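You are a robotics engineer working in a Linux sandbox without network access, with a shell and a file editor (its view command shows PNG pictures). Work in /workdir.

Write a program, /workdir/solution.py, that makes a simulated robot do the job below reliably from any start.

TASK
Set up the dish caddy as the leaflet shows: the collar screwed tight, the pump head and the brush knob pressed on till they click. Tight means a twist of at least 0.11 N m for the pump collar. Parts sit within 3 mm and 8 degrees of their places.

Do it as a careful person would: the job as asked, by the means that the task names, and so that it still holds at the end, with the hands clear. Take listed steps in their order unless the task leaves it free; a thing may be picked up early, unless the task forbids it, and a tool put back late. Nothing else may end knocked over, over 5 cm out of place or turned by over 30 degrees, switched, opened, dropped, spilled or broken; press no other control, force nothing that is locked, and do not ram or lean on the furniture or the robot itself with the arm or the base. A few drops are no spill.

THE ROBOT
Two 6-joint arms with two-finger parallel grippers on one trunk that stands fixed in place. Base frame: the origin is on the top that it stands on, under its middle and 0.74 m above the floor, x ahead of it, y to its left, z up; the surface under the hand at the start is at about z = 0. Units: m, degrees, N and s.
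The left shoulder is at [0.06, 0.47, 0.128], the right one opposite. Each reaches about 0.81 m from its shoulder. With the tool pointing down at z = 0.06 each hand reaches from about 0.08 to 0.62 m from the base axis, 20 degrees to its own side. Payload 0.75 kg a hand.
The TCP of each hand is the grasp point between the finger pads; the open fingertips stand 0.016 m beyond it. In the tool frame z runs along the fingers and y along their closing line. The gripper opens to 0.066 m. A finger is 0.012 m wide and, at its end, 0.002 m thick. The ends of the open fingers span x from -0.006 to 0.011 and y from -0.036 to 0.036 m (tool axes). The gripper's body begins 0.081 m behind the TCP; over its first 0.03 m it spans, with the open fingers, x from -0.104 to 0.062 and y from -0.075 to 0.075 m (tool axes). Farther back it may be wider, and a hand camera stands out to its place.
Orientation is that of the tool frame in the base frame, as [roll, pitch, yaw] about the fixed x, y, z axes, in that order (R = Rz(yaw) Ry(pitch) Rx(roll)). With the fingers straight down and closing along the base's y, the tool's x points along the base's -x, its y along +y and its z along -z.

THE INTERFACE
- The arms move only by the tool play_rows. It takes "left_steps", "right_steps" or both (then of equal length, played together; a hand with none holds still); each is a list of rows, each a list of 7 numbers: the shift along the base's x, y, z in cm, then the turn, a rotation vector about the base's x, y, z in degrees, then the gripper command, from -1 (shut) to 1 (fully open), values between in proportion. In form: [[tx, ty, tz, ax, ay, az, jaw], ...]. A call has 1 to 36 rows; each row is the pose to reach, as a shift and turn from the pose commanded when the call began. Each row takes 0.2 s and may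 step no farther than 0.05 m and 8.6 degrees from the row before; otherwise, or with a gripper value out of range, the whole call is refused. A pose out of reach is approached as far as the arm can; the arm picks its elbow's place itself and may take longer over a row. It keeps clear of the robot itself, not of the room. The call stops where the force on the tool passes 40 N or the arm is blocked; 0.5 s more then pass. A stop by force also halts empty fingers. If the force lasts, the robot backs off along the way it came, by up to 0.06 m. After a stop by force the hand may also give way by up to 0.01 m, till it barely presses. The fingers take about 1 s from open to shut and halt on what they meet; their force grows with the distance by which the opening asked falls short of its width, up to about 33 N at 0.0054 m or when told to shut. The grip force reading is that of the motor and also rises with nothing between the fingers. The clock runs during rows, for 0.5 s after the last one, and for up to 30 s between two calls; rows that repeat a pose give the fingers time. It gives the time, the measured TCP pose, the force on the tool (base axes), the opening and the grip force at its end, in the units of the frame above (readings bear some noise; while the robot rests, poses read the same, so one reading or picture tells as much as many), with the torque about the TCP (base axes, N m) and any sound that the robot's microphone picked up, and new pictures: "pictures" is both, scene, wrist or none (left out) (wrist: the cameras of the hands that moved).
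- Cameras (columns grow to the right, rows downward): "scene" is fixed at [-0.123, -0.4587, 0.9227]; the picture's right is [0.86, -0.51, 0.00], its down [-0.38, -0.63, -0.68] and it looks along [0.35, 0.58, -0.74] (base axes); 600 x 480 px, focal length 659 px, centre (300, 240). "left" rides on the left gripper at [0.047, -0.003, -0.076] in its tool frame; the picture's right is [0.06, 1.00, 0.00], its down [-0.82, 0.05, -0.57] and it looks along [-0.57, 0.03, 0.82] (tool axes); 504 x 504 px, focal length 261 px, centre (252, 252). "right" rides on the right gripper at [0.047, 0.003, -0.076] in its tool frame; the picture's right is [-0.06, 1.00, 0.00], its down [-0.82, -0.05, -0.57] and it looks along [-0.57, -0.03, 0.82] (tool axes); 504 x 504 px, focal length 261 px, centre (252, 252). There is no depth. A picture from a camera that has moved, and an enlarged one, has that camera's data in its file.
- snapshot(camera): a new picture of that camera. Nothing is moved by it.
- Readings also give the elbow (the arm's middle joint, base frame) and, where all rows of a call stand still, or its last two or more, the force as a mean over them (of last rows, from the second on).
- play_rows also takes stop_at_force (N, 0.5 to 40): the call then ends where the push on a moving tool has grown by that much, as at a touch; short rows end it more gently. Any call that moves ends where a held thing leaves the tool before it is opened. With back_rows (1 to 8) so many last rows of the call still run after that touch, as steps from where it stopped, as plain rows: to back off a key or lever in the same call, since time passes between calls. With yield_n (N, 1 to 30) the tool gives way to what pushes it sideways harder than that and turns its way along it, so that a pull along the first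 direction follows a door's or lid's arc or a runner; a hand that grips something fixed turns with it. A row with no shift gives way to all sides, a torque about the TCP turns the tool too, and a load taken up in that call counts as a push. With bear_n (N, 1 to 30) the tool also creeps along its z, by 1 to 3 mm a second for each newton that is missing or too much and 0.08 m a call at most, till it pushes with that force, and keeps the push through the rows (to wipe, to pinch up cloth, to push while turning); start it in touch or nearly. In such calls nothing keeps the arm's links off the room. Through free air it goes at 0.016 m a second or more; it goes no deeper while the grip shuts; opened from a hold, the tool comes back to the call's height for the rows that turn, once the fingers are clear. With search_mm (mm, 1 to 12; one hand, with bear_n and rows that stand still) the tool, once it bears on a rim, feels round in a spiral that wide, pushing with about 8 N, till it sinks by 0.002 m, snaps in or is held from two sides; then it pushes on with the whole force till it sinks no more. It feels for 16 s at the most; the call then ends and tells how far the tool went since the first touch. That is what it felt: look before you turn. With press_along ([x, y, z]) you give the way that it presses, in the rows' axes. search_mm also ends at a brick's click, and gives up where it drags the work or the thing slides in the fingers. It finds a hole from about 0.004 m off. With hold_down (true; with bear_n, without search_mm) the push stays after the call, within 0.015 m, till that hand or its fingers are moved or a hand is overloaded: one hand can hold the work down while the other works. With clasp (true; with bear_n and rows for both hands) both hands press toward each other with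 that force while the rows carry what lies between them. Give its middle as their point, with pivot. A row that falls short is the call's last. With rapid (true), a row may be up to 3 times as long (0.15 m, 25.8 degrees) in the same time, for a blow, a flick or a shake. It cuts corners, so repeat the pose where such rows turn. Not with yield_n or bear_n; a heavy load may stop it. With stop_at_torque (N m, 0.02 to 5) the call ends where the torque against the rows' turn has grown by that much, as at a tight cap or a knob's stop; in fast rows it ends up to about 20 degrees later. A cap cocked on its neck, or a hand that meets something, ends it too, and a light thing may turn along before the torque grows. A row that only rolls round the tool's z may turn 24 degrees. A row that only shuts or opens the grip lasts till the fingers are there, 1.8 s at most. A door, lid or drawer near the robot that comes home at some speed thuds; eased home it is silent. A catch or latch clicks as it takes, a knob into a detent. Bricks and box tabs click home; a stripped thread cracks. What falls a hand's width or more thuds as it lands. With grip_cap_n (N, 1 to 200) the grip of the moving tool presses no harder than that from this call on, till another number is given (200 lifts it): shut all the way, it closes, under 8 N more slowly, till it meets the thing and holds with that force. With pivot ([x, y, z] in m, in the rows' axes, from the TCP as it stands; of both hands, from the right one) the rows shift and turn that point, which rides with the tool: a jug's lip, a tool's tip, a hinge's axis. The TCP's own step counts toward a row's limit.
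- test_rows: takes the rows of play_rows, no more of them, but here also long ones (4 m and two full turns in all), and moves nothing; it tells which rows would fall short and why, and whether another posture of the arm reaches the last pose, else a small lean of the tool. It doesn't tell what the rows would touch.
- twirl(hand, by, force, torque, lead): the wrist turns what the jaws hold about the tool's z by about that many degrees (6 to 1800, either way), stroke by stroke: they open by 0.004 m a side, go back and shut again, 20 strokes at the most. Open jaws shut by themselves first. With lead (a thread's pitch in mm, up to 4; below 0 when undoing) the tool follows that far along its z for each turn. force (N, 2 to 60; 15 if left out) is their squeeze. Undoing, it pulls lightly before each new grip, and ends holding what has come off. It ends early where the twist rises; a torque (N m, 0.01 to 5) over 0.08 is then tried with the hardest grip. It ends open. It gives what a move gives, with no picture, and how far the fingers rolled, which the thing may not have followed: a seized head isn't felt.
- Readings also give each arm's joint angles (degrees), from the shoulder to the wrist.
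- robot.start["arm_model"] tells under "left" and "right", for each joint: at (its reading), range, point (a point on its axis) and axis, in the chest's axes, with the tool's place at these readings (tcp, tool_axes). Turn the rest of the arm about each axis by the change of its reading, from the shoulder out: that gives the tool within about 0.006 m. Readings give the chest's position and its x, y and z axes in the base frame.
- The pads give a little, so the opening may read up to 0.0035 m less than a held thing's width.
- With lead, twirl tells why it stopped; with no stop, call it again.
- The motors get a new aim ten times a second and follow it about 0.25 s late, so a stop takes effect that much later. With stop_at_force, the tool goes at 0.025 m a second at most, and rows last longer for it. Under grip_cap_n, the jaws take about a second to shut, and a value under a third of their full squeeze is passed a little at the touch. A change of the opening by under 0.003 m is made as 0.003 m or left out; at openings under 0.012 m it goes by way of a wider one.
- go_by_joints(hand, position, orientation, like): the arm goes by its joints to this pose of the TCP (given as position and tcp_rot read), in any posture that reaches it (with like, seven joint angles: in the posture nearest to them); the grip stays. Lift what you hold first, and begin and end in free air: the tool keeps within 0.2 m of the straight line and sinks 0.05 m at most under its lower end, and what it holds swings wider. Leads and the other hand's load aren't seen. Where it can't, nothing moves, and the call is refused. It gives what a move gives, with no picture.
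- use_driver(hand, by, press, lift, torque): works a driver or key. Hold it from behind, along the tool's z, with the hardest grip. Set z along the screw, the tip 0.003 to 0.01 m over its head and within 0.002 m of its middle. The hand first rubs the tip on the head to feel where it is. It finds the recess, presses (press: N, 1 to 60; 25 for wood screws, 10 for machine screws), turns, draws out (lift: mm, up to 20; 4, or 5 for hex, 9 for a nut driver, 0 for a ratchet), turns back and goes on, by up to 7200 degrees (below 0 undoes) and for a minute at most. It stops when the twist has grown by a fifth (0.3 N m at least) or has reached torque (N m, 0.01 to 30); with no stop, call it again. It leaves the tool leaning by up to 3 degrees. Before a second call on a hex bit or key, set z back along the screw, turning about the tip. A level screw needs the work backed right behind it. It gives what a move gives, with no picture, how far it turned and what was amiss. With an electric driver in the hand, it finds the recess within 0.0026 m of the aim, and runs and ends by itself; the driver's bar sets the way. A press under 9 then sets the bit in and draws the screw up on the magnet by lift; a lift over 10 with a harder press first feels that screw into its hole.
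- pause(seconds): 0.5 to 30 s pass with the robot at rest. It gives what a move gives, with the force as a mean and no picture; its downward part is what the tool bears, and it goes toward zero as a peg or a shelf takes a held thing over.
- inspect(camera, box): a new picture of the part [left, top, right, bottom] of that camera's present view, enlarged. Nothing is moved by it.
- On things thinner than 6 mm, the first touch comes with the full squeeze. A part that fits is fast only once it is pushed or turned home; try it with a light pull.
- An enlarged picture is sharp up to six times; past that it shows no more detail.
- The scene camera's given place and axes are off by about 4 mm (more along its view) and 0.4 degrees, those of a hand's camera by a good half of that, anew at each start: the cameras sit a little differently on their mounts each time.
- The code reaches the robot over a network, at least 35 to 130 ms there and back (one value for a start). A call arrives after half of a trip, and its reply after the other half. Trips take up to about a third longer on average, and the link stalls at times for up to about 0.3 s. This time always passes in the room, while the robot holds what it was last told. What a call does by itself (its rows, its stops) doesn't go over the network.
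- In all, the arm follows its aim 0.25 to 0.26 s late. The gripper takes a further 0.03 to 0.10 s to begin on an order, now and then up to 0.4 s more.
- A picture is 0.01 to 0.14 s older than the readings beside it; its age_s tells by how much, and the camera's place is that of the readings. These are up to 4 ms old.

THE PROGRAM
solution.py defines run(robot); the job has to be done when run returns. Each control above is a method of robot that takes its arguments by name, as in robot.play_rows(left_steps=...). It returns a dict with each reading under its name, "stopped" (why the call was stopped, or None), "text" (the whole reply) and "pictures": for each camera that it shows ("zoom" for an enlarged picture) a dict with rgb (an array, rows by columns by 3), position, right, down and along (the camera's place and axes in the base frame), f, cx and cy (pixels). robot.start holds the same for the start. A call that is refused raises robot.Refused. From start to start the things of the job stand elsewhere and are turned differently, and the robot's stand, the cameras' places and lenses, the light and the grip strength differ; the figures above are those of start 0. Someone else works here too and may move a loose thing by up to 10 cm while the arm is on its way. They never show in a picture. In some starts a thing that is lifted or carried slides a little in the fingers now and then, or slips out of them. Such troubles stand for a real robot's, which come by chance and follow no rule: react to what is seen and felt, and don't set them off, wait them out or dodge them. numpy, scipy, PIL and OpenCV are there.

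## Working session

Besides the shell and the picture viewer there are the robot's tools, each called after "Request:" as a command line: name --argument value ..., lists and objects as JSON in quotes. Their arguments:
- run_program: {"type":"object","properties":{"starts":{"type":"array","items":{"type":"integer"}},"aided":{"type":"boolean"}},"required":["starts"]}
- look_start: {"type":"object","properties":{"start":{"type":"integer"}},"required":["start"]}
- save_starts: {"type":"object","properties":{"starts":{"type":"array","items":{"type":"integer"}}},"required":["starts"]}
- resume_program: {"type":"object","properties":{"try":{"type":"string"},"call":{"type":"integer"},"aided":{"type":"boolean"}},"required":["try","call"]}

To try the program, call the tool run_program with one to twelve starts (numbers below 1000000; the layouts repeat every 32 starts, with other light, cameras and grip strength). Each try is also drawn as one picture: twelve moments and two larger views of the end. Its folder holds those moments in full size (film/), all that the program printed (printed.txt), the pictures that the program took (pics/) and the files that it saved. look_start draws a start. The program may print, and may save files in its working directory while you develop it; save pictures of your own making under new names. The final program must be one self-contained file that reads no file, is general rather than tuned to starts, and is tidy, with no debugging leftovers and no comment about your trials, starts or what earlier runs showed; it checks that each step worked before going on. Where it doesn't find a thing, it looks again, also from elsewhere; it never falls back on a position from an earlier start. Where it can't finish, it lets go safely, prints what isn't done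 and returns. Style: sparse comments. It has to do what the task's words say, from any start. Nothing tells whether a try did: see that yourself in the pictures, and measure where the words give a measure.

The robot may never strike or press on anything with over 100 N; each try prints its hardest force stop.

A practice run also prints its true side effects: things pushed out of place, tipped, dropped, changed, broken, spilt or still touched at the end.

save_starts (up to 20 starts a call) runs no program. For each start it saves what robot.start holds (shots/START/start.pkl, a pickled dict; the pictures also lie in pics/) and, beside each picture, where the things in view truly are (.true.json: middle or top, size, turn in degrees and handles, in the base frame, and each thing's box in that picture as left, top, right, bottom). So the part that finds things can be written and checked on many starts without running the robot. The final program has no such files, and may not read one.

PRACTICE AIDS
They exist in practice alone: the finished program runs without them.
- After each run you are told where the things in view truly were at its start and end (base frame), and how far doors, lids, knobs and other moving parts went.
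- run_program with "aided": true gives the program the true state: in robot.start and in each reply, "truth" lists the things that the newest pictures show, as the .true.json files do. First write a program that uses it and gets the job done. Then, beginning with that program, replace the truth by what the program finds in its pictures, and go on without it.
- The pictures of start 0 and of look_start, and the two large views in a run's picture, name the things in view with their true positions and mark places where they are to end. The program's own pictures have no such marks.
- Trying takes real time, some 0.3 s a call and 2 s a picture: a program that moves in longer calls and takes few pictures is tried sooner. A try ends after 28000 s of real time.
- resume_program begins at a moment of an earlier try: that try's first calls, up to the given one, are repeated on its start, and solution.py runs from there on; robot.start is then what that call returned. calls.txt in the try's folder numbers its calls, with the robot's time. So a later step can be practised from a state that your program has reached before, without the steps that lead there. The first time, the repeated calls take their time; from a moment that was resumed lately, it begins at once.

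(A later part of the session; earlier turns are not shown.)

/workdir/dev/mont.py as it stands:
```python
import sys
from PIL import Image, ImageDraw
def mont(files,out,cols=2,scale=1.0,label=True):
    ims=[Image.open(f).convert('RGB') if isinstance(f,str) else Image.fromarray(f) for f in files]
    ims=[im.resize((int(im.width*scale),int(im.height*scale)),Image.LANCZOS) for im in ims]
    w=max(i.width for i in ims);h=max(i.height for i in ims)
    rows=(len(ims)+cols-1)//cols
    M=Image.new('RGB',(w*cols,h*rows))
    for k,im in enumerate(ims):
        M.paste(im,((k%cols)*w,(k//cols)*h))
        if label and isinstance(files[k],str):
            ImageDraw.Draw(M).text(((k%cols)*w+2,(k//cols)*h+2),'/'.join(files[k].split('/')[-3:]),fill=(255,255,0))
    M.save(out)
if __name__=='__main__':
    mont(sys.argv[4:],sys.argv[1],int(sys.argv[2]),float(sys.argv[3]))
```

Request:
run_program --starts '[0,32]' --aided true

```text
start 0: the program ran to its end; ended at 63 s after 41 calls; force stops 0; side effects: none; picture: runs/004_start0/film.png
truly, at the start (base frame, m): stoneware caddy middle [0.341, 0.173, 0.017], turned -99.0 degrees; amber soap bottle middle [0.367, 0.381, 0.052], turned -152.0 degrees; soap pump middle [0.241, 0.318, 0.068], turned -87.0 degrees; drip cup middle [0.45, 0.041, 0.013], turned -90.0 degrees; pot brush middle [0.19, 0.078, 0.023], turned 93.0 degrees; sponge basket middle [0.204, -0.063, 0.023], turned -106.0 degrees; dry orange sponge middle [0.359, 0.012, 0.036], turned -25.0 degrees; pump collar middle [0.449, 0.34, 0.008], turned -163.0 degrees; pump head middle [0.229, 0.159, 0.009], turned -87.0 degrees; brush knob middle [0.462, -0.088, 0.014], turned 104.0 degrees; burr ring middle [0.405, -0.415, 0.012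], turned -90.0 degrees; shaft bridge middle [0.325, -0.42, 0.008], turned -90.0 degrees; mill case middle [0.365, -0.29, 0.037], turned -90.0 degrees; wooden pump holder middle [0.241, 0.318, 0.023], turned -87.0 degrees; coffee mill leaflet middle [0.614, -0.29, 0.133], turned -90.0 degrees; grounds drawer middle [0.245, -0.292, 0.018], turned 0.0 degrees
truly, at the end (base frame, m): stoneware caddy middle [0.341, 0.173, 0.017], turned -99.0 degrees; amber soap bottle middle [0.367, 0.381, 0.052], turned -152.0 degrees; soap pump middle [0.241, 0.318, 0.068], turned -87.0 degrees; drip cup middle [0.45, 0.041, 0.013], turned -90.0 degrees; pot brush middle [0.19, 0.078, 0.023], turned 93.0 degrees; sponge basket middle [0.204, -0.063, 0.023], turned -106.0 degrees; dry orange sponge middle [0.359, 0.012, 0.036], turned -25.0 degrees; pump collar middle [0.449, 0.34, 0.008], turned -163.0 degrees; pump head middle [0.229, 0.159, 0.009], turned -87.0 degrees; brush knob middle [0.462, -0.088, 0.014], turned 104.0 degrees; burr ring middle [0.405, -0.415, 0.012], turned -90.0 degrees; shaft bridge middle [0.325, -0.42, 0.008], turned -90.0 degrees; mill case middle [0.365, -0.29, 0.037], turned -90.0 degrees; coffee mill leaflet middle [0.614, -0.29, 0.133], turned -90.0 degrees; grounds drawer middle [0.245, -0.292, 0.018], turned 0.0 degrees; coarse strainer middle [0.3, 0.67, 0.019], turned -90.0 degrees
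7, 0.04] [42.0, 16.2, 0.0, 74.0, 0.1, 89.7, -3.0] None 34.0
[0.29100000000000004, 0.173, 0.2] -45 [ 0.9  0.8 -9.1] [0.9 0.9 0. ] [9.2, -10.5, 2.7] [0.25, 0.24, -0.03] [51.9, 4.4, 0.0, 91.7, 0.2, 85.2, 6.8] None 35.8
[0.24100000000000002, 0.173, 0.2] -45 [-0.1 -1.5 -5.2] [ 0.8  0.7 -0. ] [7.2, -10.6, 3.1] [0.21, 0.25, -0.02] [58.7, -0.9, 0.0, 97.4, 0.1, 84.6, 13.6] None 37.2
[0.341, 0.22299999999999998, 0.2] -45 [-1.7  1.2 -0.6] [-0.2 -0.1 -0. ] [-8.4, 7.2, -4.8] [-0.15, -0.29, -0.01] [41.3, 2.5, 0.0, 92.5, 0.2, 84.9, -3.7] None 38.9
[0.341, 0.12299999999999998, 0.2] -45 [-2.4  1.4 -1.8] [-0.2  0.1 -0. ] [-8.0, 10.3, -5.7] [-0.26, -0.2, -0.07] [51.0, 16.7, 0.0, 73.3, 0.2, 89.8, 6.0] None 40.7
[0.24100000000000002, 0.273, 0.2] -45 [ 1.2  0.  -3. ] [0.4 0.5 0.1] [6.0, -9.1, 4.3] [0.1, 0.09, 0.03] [47.1, -16.4, 0.0, 113.2, 0.2, 83.8, 2.1] None 43.1
[0.19100000000000003, 0.32299999999999995, 0.25] -45 [ 1.6 -0.8 -0.9] [-0.   0.3  0. ] [4.3, -5.8, -0.3] [-0.24, -0.22, 0.01] [47.9, -30.2, 0.0, 114.1, 0.2, 96.2, 2.9] None 44.6
[0.341, 0.173, 0.3] -45 [-0.4 -0.2 -0.5] [-0.3 -0.   0.1] [-10.1, 9.2, -10.3] [-0.26, -0.22, 0.0] [46.5, 12.3, 0.0, 60.1, 0.2, 107.4, 1.6] None 47.2
[0.341, 0.173, 0.2] -45 [  1.5  -0.8 -11.6] [1.  1.1 0.1] [9.2, -10.3, 3.3] [0.24, 0.22, 0.03] [46.4, 11.2, 0.0, 83.2, 0.2, 87.2, 1.4] None 49.0
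[0.341, 0.173, 0.14] -45 [-1.4  0.6 -1. ] [-0.1  0.1 -0. ] [2.9, -2.3, 4.2] [0.28, 0.23, -0.05] [46.6, 11.2, 0.0, 92.8, 0.2, 76.1, 1.4] None 50.4
[0.341, 0.173, 0.2] -45 [ -0.5   0.4 -15.4] [1.1 1.3 0. ] [-0.1, -0.2, -6.8] [-0.24, -0.26, 0.01] [46.5, 11.0, 0.0, 84.2, 0.2, 86.6, 1.4] None 51.8
[0.341, 0.173, 0.2] -45 [-2.3  1.2 -1.5] [-0.3 -0.1 -0.1] [-9.9, 10.7, -6.0] [-0.22, -0.25, -0.02] [46.5, 16.0, 0.0, 74.8, 0.4, 98.9, 1.4] None 53.1
[0.341, 0.173, 0.2] -45 [  0.3  -1.  -10.2] [ 1.1  1.2 -0.1] [9.6, -8.7, 3.5] [0.2, 0.31, 0.03] [46.7, 4.4, 0.0, 92.3, -0.1, 74.9, 1.6] None 54.7
[0.341, 0.173, 0.2] -45 [-1.7  1.2 -0.8] [-0.4  0.1 -0. ] [-7.3, 10.7, -4.7] [-0.32, -0.14, -0.07] [51.3, 9.7, 0.0, 83.7, -9.5, 87.6, 6.8] None 56.3
[0.341, 0.173, 0.2] -45 [-1.6 -0.3 -0.5] [0.1 0.  0.1] [-2.5, 2.1, 0.1] [0.13, -0.04, -0.02] [41.9, 9.7, 0.0, 83.6, 9.9, 87.4, -3.5] None 57.9
[0.341, 0.173, 0.2] -45 [-1.   1.  -3.2] [-0.1  0.6  0.2] [-6.9, 7.1, -5.6] [-0.12, -0.03, -0.02] [46.3, 9.7, 0.0, 83.5, 0.5, 87.2, 1.4] None 59.2
[0.3, 0.5, 0.3] 0 [ 1.7  1.7 -4.4] [-0.2  0.9  0.1] [0.1, -1.6, -7.0] [0.07, -0.34, 0.04] [-7.6, -19.8, 0.0, 97.3, 0.1, 103.5, -7.4] None 62.6

start 32: the program ran to its end; ended at 63 s after 41 calls; force stops 0; side effects: none; picture: runs/004_start32/film.png
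truly, at the start (base frame, m): stoneware caddy middle [0.341, 0.173, 0.017], turned -99.0 degrees; amber soap bottle middle [0.367, 0.381, 0.052], turned -152.0 degrees; soap pump middle [0.241, 0.318, 0.068], turned -87.0 degrees; drip cup middle [0.45, 0.041, 0.013], turned -90.0 degrees; pot brush middle [0.19, 0.078, 0.023], turned 93.0 degrees; sponge basket middle [0.204, -0.063, 0.023], turned -106.0 degrees; dry orange sponge middle [0.359, 0.012, 0.036], turned -25.0 degrees; pump collar middle [0.449, 0.34, 0.008], turned -163.0 degrees; pump head middle [0.229, 0.159, 0.009], turned -87.0 degrees; brush knob middle [0.462, -0.088, 0.014], turned 104.0 degrees; burr ring middle [0.405, -0.415, 0.012], turned -90.0 degrees; shaft bridge middle [0.325, -0.42, 0.008], turned -90.0 degrees; mill case middle [0.365, -0.29, 0.037], turned -90.0 degrees; wooden pump holder middle [0.241, 0.318, 0.023], turned -87.0 degrees; coffee mill leaflet middle [0.614, -0.29, 0.133], turned -90.0 degrees; grounds drawer middle [0.245, -0.292, 0.018], turned 0.0 degrees
truly, at the end (base frame, m): stoneware caddy middle [0.341, 0.173, 0.017], turned -99.0 degrees; amber soap bottle middle [0.367, 0.381, 0.052], turned -152.0 degrees; soap pump middle [0.241, 0.318, 0.068], turned -87.0 degrees; drip cup middle [0.45, 0.041, 0.013], turned -90.0 degrees; pot brush middle [0.19, 0.078, 0.023], turned 93.0 degrees; sponge basket middle [0.204, -0.063, 0.023], turned -106.0 degrees; dry orange sponge middle [0.359, 0.012, 0.036], turned -25.0 degrees; pump collar middle [0.449, 0.34, 0.008], turned -163.0 degrees; pump head middle [0.229, 0.159, 0.009], turned -87.0 degrees; brush knob middle [0.462, -0.088, 0.014], turned 104.0 degrees; burr ring middle [0.405, -0.415,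 0.012], turned -90.0 degrees; shaft bridge middle [0.325, -0.42, 0.008], turned -90.0 degrees; mill case middle [0.365, -0.29, 0.037], turned -90.0 degrees; coffee mill leaflet middle [0.614, -0.29, 0.133], turned -90.0 degrees; grounds drawer middle [0.245, -0.292, 0.018], turned 0.0 degrees; coarse strainer middle [0.3, 0.67, 0.019], turned -90.0 degrees
8] [-0.2, -0.27, 0.0] [42.2, 16.5, 0.0, 73.6, 0.2, 89.9, -2.8] None 33.8
[0.29100000000000004, 0.173, 0.2] -45 [ 2.2 -0.9 -9.8] [1. 1. 0.] [8.7, -10.1, 2.4] [0.18, 0.29, -0.01] [51.8, 4.9, 0.0, 91.2, 0.2, 85.3, 6.7] None 35.6
[0.24100000000000002, 0.173, 0.2] -45 [ 0.5 -0.8 -6.5] [ 1.   0.7 -0. ] [6.2, -8.8, 2.1] [0.17, 0.2, -0.07] [58.6, -0.8, 0.0, 97.7, 0.1, 84.4, 13.5] None 37.0
[0.341, 0.22299999999999998, 0.2] -45 [-4.2 -0.8 -1. ] [-0.2 -0.1  0.1] [-8.3, 6.4, -4.5] [-0.2, -0.31, 0.03] [41.8, 2.4, 0.0, 92.7, 0.1, 84.8, -3.2] None 38.7
[0.341, 0.12299999999999998, 0.2] -45 [-1.6  2.6 -2. ] [-0.1  0.  -0. ] [-8.7, 11.3, -6.1] [-0.32, -0.2, -0.04] [50.9, 16.7, 0.0, 73.4, 0.1, 89.9, 5.8] None 40.5
[0.24100000000000002, 0.273, 0.2] -45 [-0.3 -1.1 -4. ] [0.4 0.6 0.1] [6.6, -8.3, 3.2] [0.12, 0.09, 0.03] [47.5, -16.3, 0.0, 113.3, 0.1, 83.7, 2.5] None 42.8
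[0.19100000000000003, 0.32299999999999995, 0.25] -45 [ 1.5 -1.3  0.1] [0.1 0.2 0. ] [5.6, -4.6, 0.3] [-0.26, -0.26, -0.02] [48.1, -30.0, 0.0, 113.8, 0.1, 96.4, 3.1] None 44.4
[0.341, 0.173, 0.3] -45 [-2.4  1.  -2.8] [-0.1 -0.   0.1] [-10.3, 9.7, -10.1] [-0.23, -0.26, 0.06] [46.7, 11.7, 0.0, 61.4, 0.1, 106.8, 1.7] None 46.9
[0.341, 0.173, 0.2] -45 [  0.4  -0.9 -11. ] [1.1 1.2 0. ] [10.4, -10.2, 4.6] [0.25, 0.2, 0.01] [46.6, 11.1, 0.0, 83.2, 0.1, 87.4, 1.6] None 48.7
[0.341, 0.173, 0.14] -45 [-1.   2.1 -0.8] [-0.   0.1  0. ] [1.9, -3.1, 5.2] [0.22, 0.2, 0.01] [46.4, 11.1, 0.0, 92.8, 0.1, 76.3, 1.4] None 50.1
[0.341, 0.173, 0.2] -45 [  0.    1.1 -14. ] [1.2 1.3 0. ] [0.9, -1.0, -5.7] [-0.21, -0.26, 0.02] [46.4, 11.0, 0.0, 83.9, 0.1, 87.0, 1.4] None 51.4
[0.341, 0.173, 0.2] -45 [-1.6  1.2 -0.4] [-0.3 -0.   0. ] [-10.2, 10.1, -5.3] [-0.2, -0.28, 0.02] [46.4, 16.2, 0.0, 74.4, 0.4, 99.3, 1.4] None 52.8
[0.341, 0.173, 0.2] -45 [  0.5  -0.9 -10.3] [ 0.9  1.1 -0. ] [9.0, -9.6, 4.1] [0.21, 0.28, -0.02] [46.6, 4.4, 0.0, 92.4, 0.0, 74.7, 1.5] None 54.4
[0.341, 0.173, 0.2] -45 [-1.9  2.  -1. ] [-0.4  0.2 -0.3] [-6.4, 9.4, -5.2] [-0.3, -0.13, -0.13] [51.3, 9.6, 0.0, 83.8, -9.6, 87.6, 6.4] None 55.9
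[0.341, 0.173, 0.2] -45 [-0.6 -0.3 -0.6] [-0.1 -0.1  0.1] [2.4, -3.4, 3.2] [0.18, 0.07, 0.0] [41.8, 9.7, 0.0, 83.7, 10.0, 87.2, -3.7] None 57.5
[0.341, 0.173, 0.2] -45 [-1.3  1.4 -3.6] [ 0.1  0.6 -0.2] [-2.6, 4.2, -1.3] [0.16, 0.28, -0.03] [46.4, 9.7, 0.0, 83.7, 0.4, 87.2, 1.1] None 58.8
[0.3, 0.5, 0.3] 0 [ 0.7 -0.3 -7.4] [-0.4  1.2  0. ] [2.7, -1.1, -5.8] [-0.01, -0.39, 0.01] [-7.3, -20.0, 0.0, 98.1, 0.2, 103.2, -7.3] None 62.2
```

```bash
cd /workdir; ls runs; cat runs/002_start0/printed.txt
```

```text
001_start0
004_start0
004_start32cat: runs/002_start0/printed.txt: No such file or directory
```

```bash
cd /workdir; head -c 4500 runs/004_start0/printed.txt | cut -c1-260; ls runs/004_start0/pics | head -80 | tr '\n' ' '; python3 dev/mont.py tmp/a.png 4 0.8 runs/004_start0/pics/0{01,02,03,04,08,09,10,14,20,21,22,26}_left.png; python3 dev/mont.py tmp/b.png 3 0.9 runs/004_start0/pics/*zoom.png
```

```text
[0.341, 0.173, 0.25] -45 [ 1.   4.3 -1.2] [-0.1  0.1  0.5] [-6.9, 6.9, -4.8] [-0.01, 0.06, 0.04] [46.0, 9.5, 0.0, 73.9, 0.2, 96.6, 1.5] None 2.6
time_s: 2.6
left_position: [0.342, 0.1773, 0.2488]
left_tcp_rot: [-179.8, 0.0, 135.5]
left_force: [-6.9, 6.9, -4.8]
left_mean force: [-7.8, 8.19, -6.43]
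left_torque: [-0.01, 0.06, 0.04]
left_gripper_width: 0.066
left_grasp_force: 0.1
left_joint angles: [46.0, 9.5, 0.0, 73.9, 0.2, 96.6, 1.5]
left_elbow: [0.135, 0.3919, 0.414]
right_position: [0.3958, -0.4699, 0.204]
right_tcp_rot: [-179.9, -0.6, 179.9]
right_force: [4.2, -0.2, 3.0]
right_mean force: [4.83, -0.24, 3.7]
right_torque: [0.07, 0.28, 0.0]
right_gripper_width: 0.066
right_grasp_force: 0.0
right_joint angles: [0.1, -3.9, 0.0, 99.2, -0.1, 85.4, 0.1]
right_elbow: [0.0992, -0.47, 0.431]
left joints allow a turn about the tool's z of: [170.0, -170.0]
chest position: [0.0, -0.0001, 0.1279]
chest axes: [[1.0, 0.0, 0.0], [0.0, 1.0, 0.0], [0.0, 0.0, 1.0]] dict_keys(['stopped', 'text', 'time_s', 'left_position', 'left_tcp_rot', 'left_force', 'left_mean force', 'left_torque', 'left_gripper_width', 'left_grasp_force', 'left_joint angles', 'left_elbow'
[0.341, 0.173, 0.2] -90 [0.2 0.1 3. ] [-0.4  0.5  0.6] [2.5, -0.9, 5.4] [0.23, 0.3, 0.01] [46.3, 9.8, 0.0, 82.3, 0.6, 88.1, -43.2] None 4.9
[0.341, 0.173, 0.2] -135 [-1.5  0.7  0.9] [-0.1  0.9  0.3] [-0.2, 1.8, 2.0] [-0.06, 0.05, -0.01] [46.4, 9.8, 0.0, 82.7, 0.6, 88.2, -88.4] None 7.3
[0.341, 0.173, 0.2] -180 [-1.3  1.5 -0.2] [0.8 1.4 0.3] [-8.6, 9.2, -5.6] [-0.2, -0.31, 0.03] [46.3, 10.3, 0.0, 82.2, 0.5, 89.0, -133.5] None 9.7
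[0.341, 0.173, 0.2] -135 [-0.3 -0.6 -0.5] [ 0.2  1.2 -0. ] [-0.9, 1.9, -0.9] [-0.28, -0.16, -0.05] [46.3, 10.4, 0.0, 82.2, 0.7, 88.4, -88.8] None 12.1
[0.341, 0.173, 0.2] -90 [ 0.  -0.9 -3. ] [ 0.   1.1 -0.6] [3.6, -5.7, 4.4] [0.29, 0.14, -0.07] [46.3, 10.4, 0.0, 82.6, 0.8, 87.8, -44.4] None 14.4
[0.341, 0.173, 0.2] -45 [ 0.3  0.  -6.3] [ 0.4  0.8 -0.4] [6.8, -7.2, 3.4] [0.23, 0.16, -0.03] [46.4, 10.3, 0.0, 83.3, 0.3, 87.2, 0.9] None 16.8
[0.341, 0.173, 0.2] 0 [ 0.4  0.5 -6.2] [ 1.   0.2 -0.1] [1.0, 0.6, -2.7] [-0.09, -0.16, -0.03] [46.7, 10.3, 0.0, 83.3, -0.5, 87.2, 46.6] None 19.2
[0.341, 0.173, 0.2] 45 [-1.1  1.  -5. ] [ 1.3  0.4 -0.3] [-5.9, 5.9, -6.1] [-0.2, -0.27, -0.06] [46.9, 10.3, 0.0, 83.1, -0.7, 87.8, 91.6] None 21.6
[0.341, 0.173, 0.2] 90 [-0.9  0.8 -1. ] [ 1.5  0.3 -0.2] [-7.8, 8.5, -5.4] [-0.3, -0.16, -0.03] [47.0, 10.3, 0.0, 82.4, -0.8, 88.5, 136.8] None 23.9
[0.341, 0.173, 0.2] 45 [ 0.2  0.  -2.1] [ 1.2 -0.1  0.4] [3.5, -2.8, 4.4] [0.31, 0.15, 0.05] [47.0, 10.3, 0.0, 82.5, -0.8, 88.0, 92.3] None 26.3
[0.341, 0.173, 0.2] 0 [-0.2 -0.7 -5.1] [1.  0.  0.2] [4.7, -5.7, 3.7] [0.28, 0.18, 0.04] [47.0, 10.3, 0.0, 83.1, -0.7, 87.4, 47.1] None 28.7
[0.341, 0.173, 0.2] -45 [-0.3 -0.6 -5.8] [0.4 0.6 0.1] [4.2, -4.7, 1.8] [0.15, 0.1, 0.03] [46.6, 10.3, 0.0, 83.3, 0.1, 87.2, 1.6] None 31.1
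[0.341, 0.173, 0.14] -45 [-2.5  1.6  2.5] [-0.4 -0.1  0.1] [1.3, -2.0, 5.7] [0.28, 0.22, 0.01] [46.6, 10.4, 0.0, 93.0, 0.2, 76.2, 1.6] None 32.4
[0.391, 0.173, 0.2] -45 [-3.1  1.4 -1.5] [-0.1 -0.   0.1] [-10.5, 9.1, -5.9] [-0.19, -0.27, 0.04] [42.0, 16.2, 0.0, 74.0, 0.1, 89.7, -3.0] None 34.0
[0.29100000000000004, 0.173, 0.2] -45 [ 0.9  0.8 -9.1] [0.9 0.9 0. ] [9.2, -10.5, 2.7] [0.25, 0.24, -0.03] [51.9, 4.4, 0.0, 91.7, 0.2, 85.2, 6.8] None 35.8
[0.24100000000000002, 0.173, 0.2] -45 [-0.1 -1.5 -5.2] [ 0.8  0.7 -0. ] [7.2, -10.6, 3.1] [0.21, 0.25, -0.02] [58.7, -0.9, 0.0, 97.4, 0.1, 84.6, 13.6] None 37.2
[0.341, 0.22299999999999998, 0.2] -45 [-1.7  1.2 -0.6] [-0.2 -0.1 -0. ] [-8.4, 7.2, -4.8] [-0.15, -0.29, -0.01] [41.3, 2.5, 0.0, 92.5, 0.2, 84.9, -3.7] None 38.9
[0.341, 0.12299999999999998, 0.2] -45 [-2.4  1.4 -1.8] [-0.2  0.1 -0. ] [-8.0, 10.3, -5.7] [-0.26, -0.2, -0.07] [51.0, 16.7, 0.0, 73.3, 0.2, 89.8, 6.0] None 40.7
[0.24100000000000002, 0.273, 0.2] -45 [ 1.2  0.  -3. ] [0.4 0.5 0.1] [6.0, -9.1, 4.3] [0.1, 0.09, 0.03] [47.1, -16.4, 0.0, 113.2, 0.2, 83.8, 2.1] None 43.1
[0.19100000000000003, 0.32299999999999995, 0.25] -45 [ 1.6 -0.8 -0.9] [-0.   0.3  0. ] [4.3, -5.8, -0.3] [-0.24, -0.22, 0.01] [47.9, -30.2, 0.0, 114.1, 0.2, 96.2, 2.9] None 44.6
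[0.341, 0.173, 0.3] -45 [-0.4 -0.2 -0.5] [-0.3 -0.   0
000_left.json 000_left.png 000_right.json 000_right.png 000_scene.json 000_scene.png 001_left.json 001_left.png 002_left.json 002_left.png 003_left.json 003_left.png 005_left.json 005_left.png 006_left.json 006_left.png 007_left.json 007_left.png 009_left.json 009_left.png 010_left.json 010_left.png 011_left.json 011_left.png 013_left.json 013_left.png 014_left.json 014_left.png 015_left.json 015_left.png 017_left.json 017_left.png 018_left.json 018_left.png 019_left.json 019_left.png 021_left.json 021_left.png 022_left.json 022_left.png 023_left.json 023_left.png 024_left.json 024_left.png 026_left.json 026_left.png 027_left.json 027_left.png 028_left.json 028_left.png 030_left.json 030_left.png 031_left.json 031_left.png 032_left.json 032_left.png 033_left.json 033_left.png 035_left.json 035_left.png 036_left.json 036_left.png 037_left.json 037_left.png 038_left.json 038_left.png 040_left.json 040_left.png 040_scene.json 040_scene.png 041_zoom.json 041_zoom.png 042_zoom.json 042_zoom.png 043_zoom.json 043_zoom.png 044_zoom.json 044_zoom.png 045_zoom.json 045_zoom.png Traceback (most recent call last):
  File "/workdir/dev/mont.py", line 15, in <module>
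    mont(sys.argv[4:],sys.argv[1],int(sys.argv[2]),float(sys.argv[3]))
    ~~~~^^^^^^^^^^^^^^^^^^^^^^^^^^^^^^^^^^^^^^^^^^^^^^^^^^^^^^^^^^^^^^
  File "/workdir/dev/mont.py", line 4, in mont
    ims=[Image.open(f).convert('RGB') if isinstance(f,str) else Image.fromarray(f) for f in files]
         ~~~~~~~~~~^^^
    fp = builtins.open(filename, "rb")
FileNotFoundError: [Errno 2] No such file or directory: 'runs/004_start0/pics/004_left.png'
```

View /workdir/tmp/a.png

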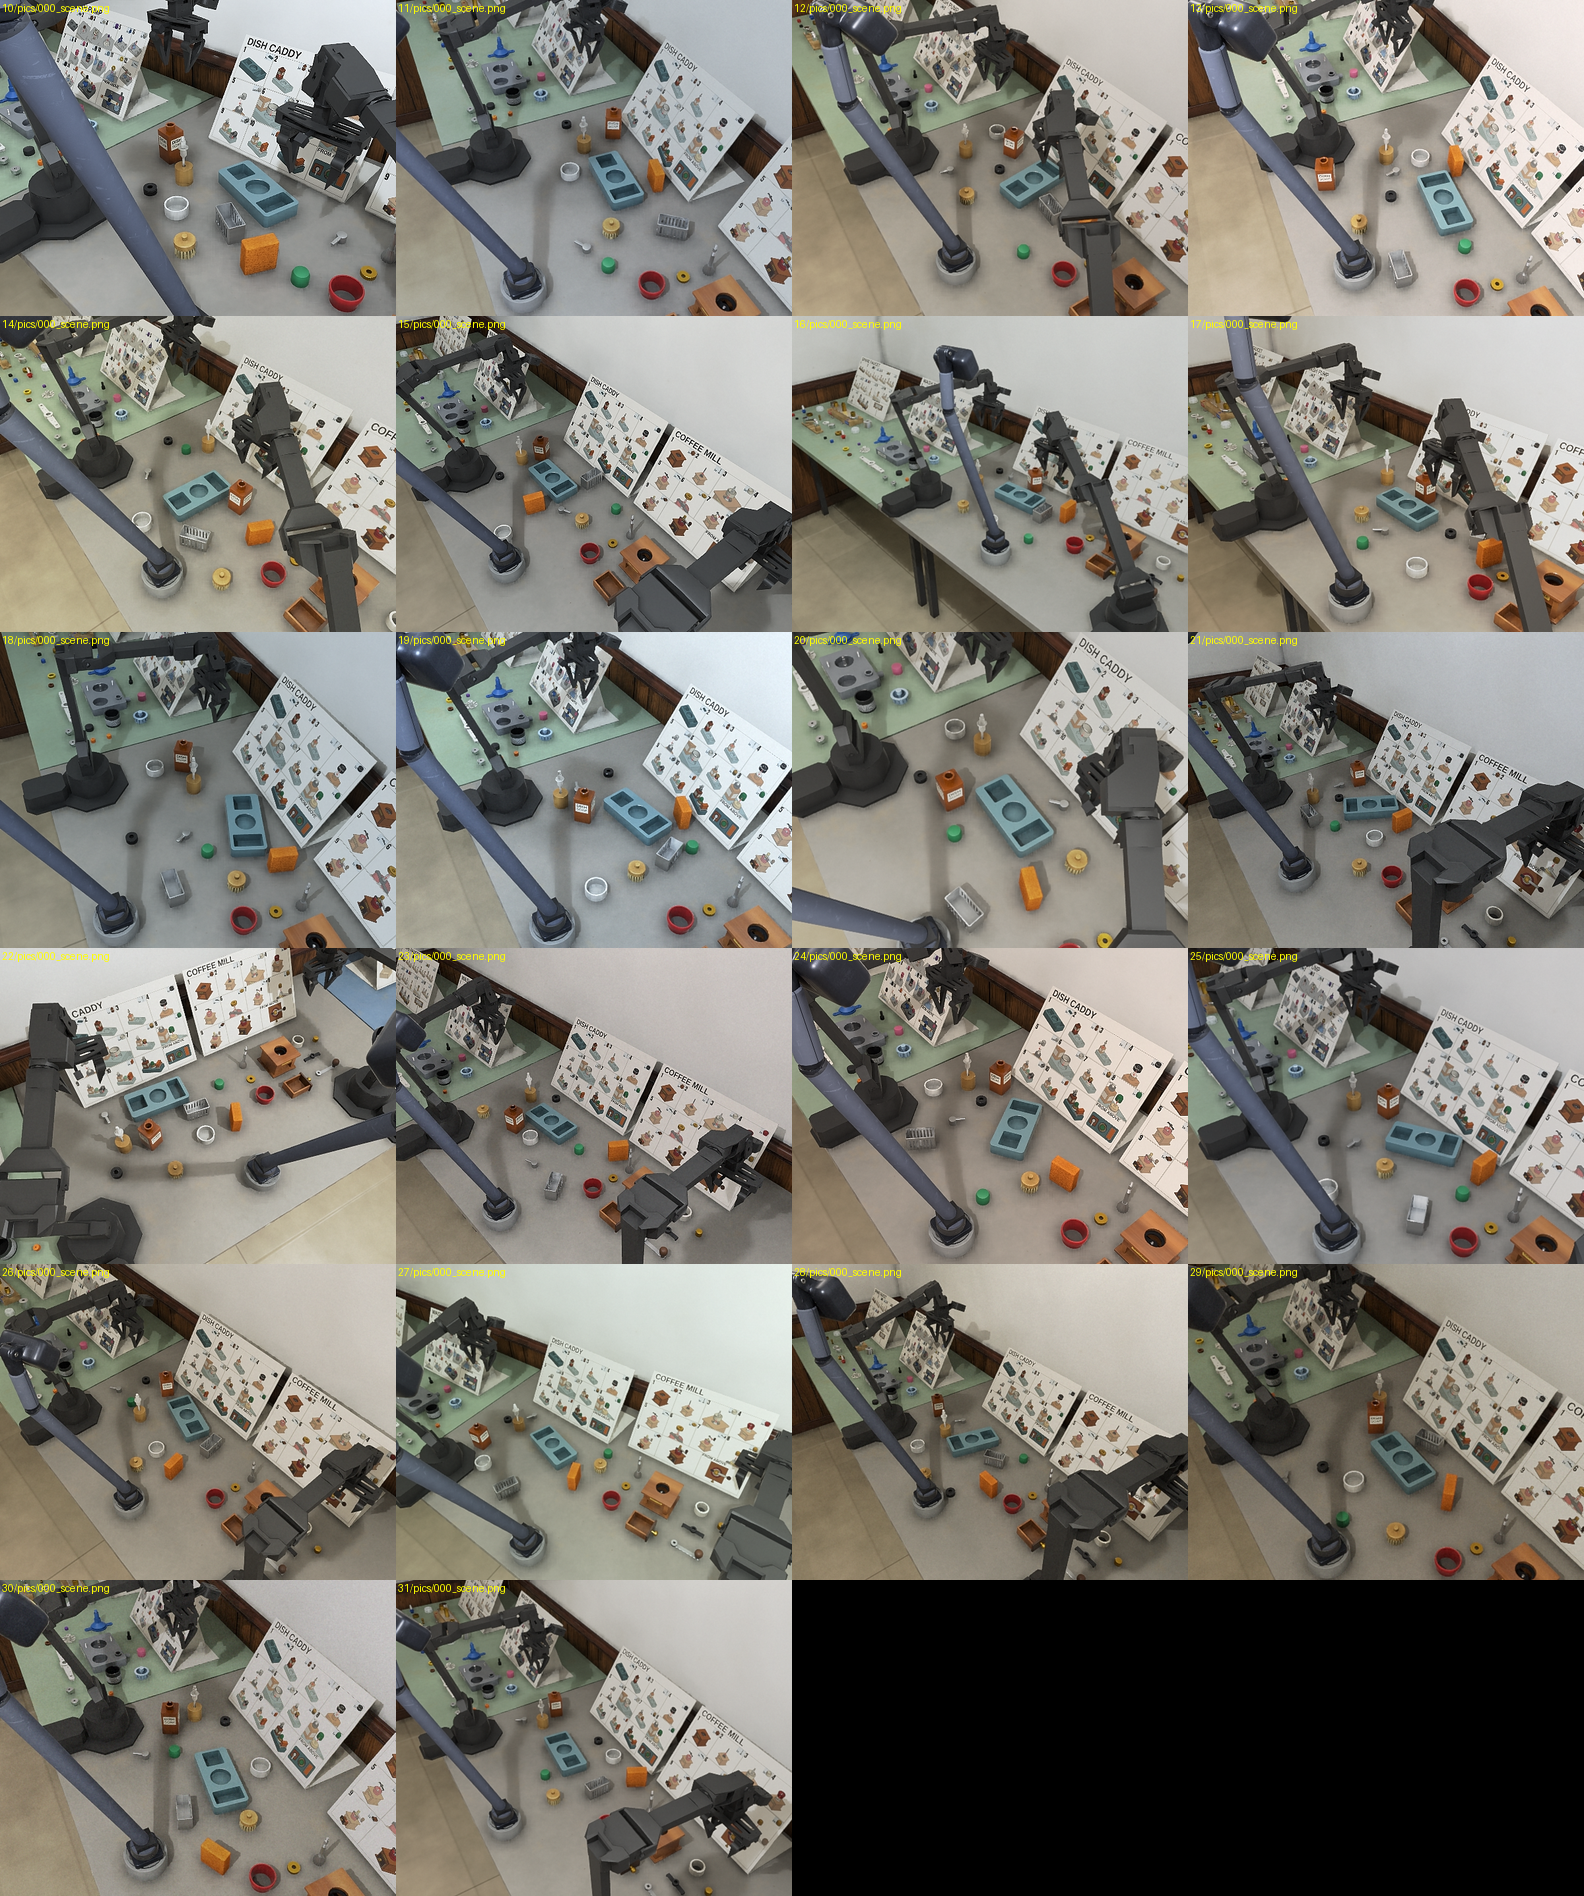

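View /workdir/tmp/b.png

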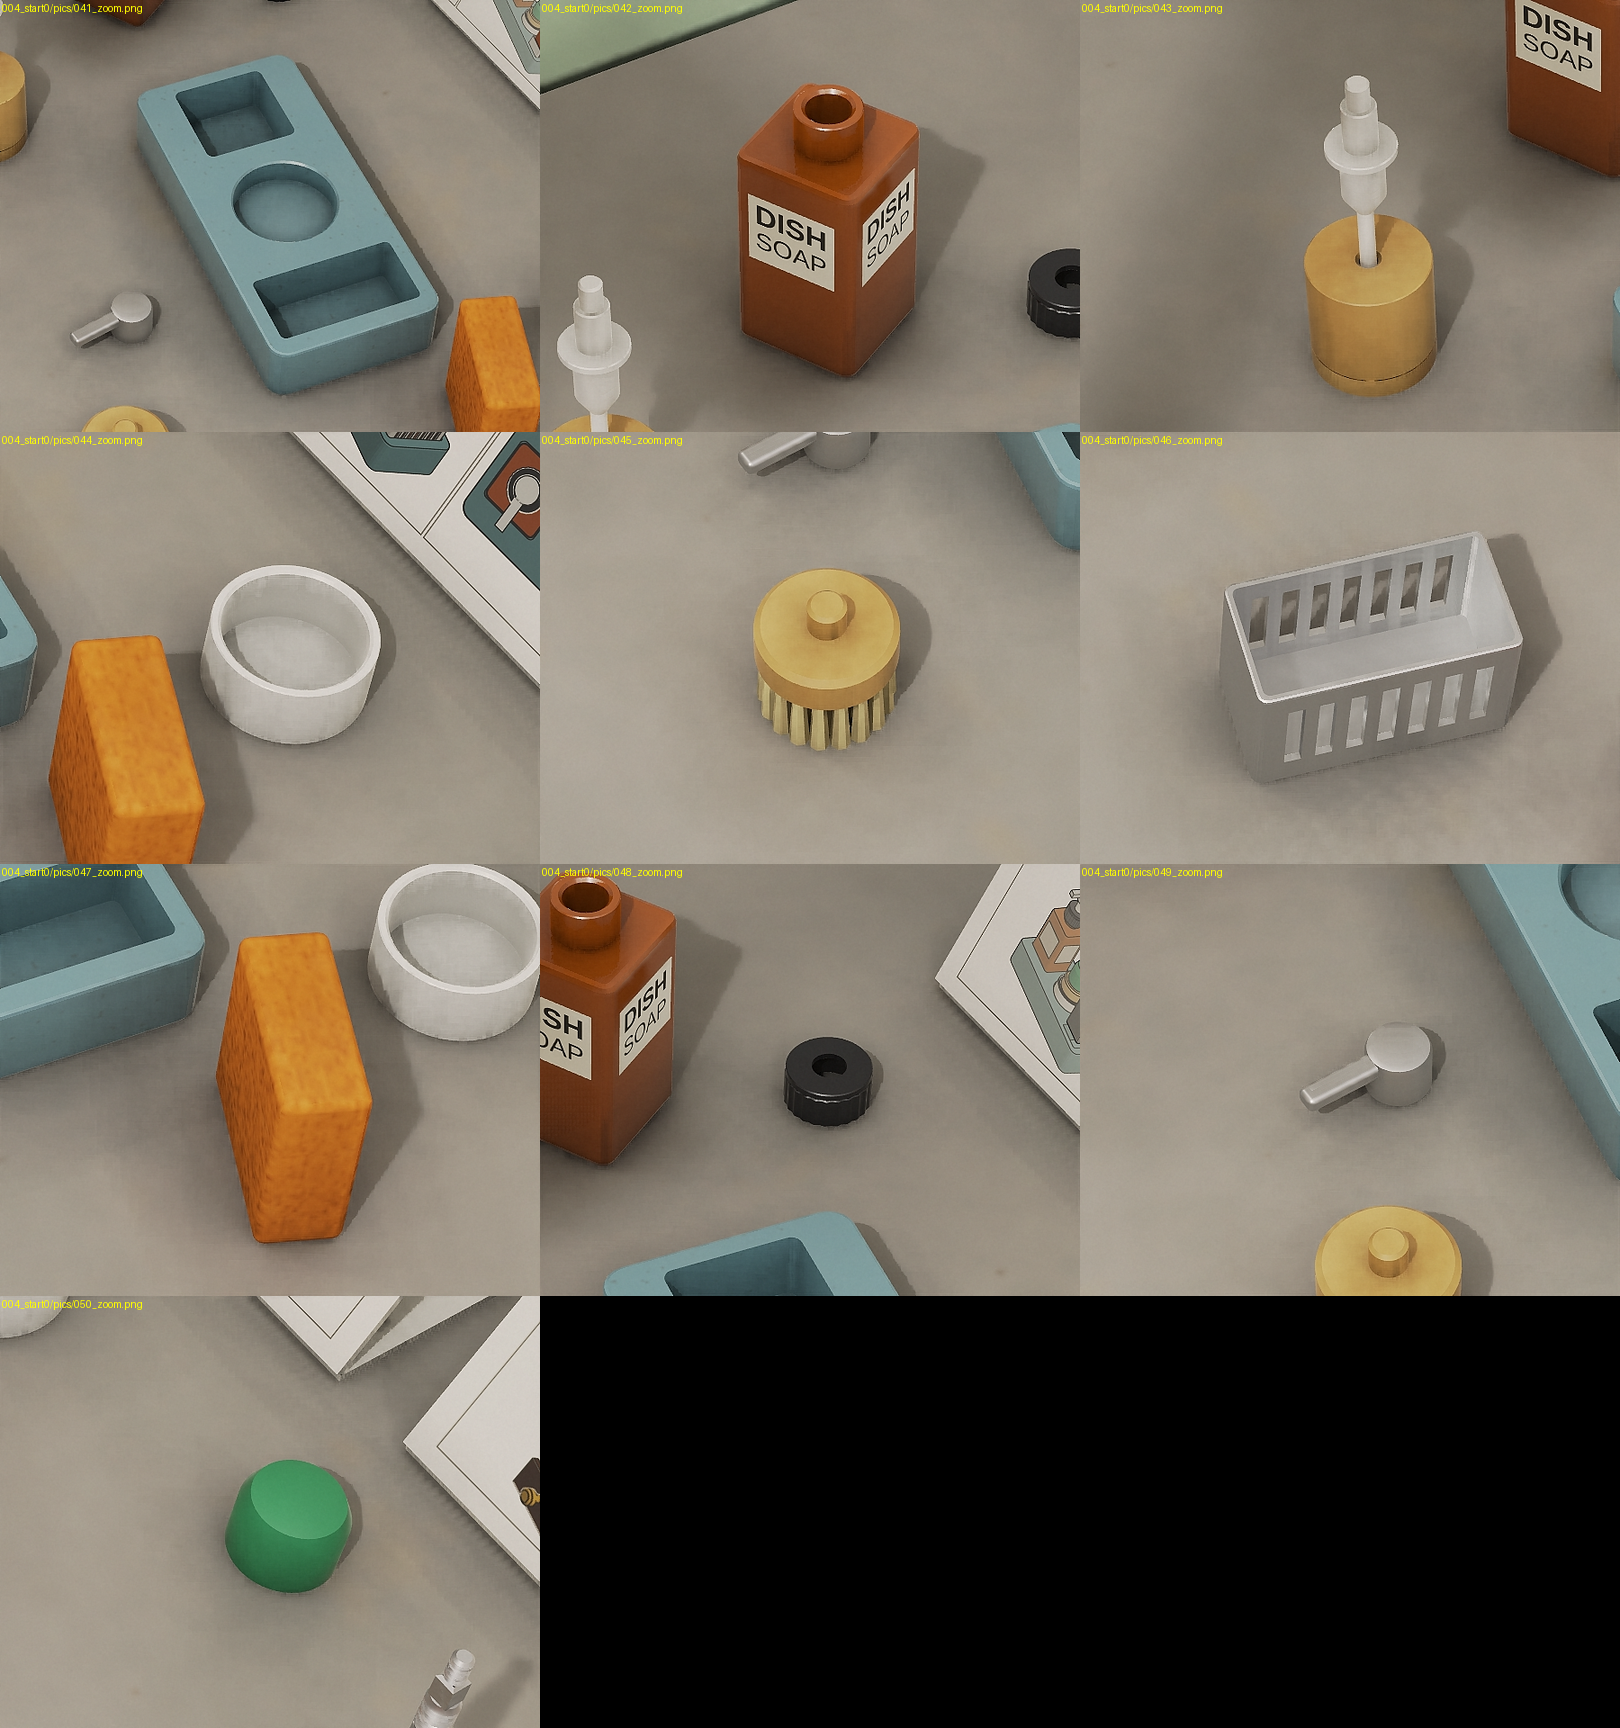

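```bash
cd /workdir; python3 dev/mont.py tmp/c.png 3 0.9 runs/004_start0/pics/0{01,02,10,18,26,30}_left.png; cat runs/004_start0/calls.txt | head -5 | cut -c1-200; ls runs/004_start0
```

```text
1 2.6 s play_rows
2 4.9 s play_rows
3 7.3 s play_rows
4 9.7 s play_rows
5 12.1 s play_rows
calls.txt
film
film.png
log.pkl
pics
printed.txt
solution.py
```

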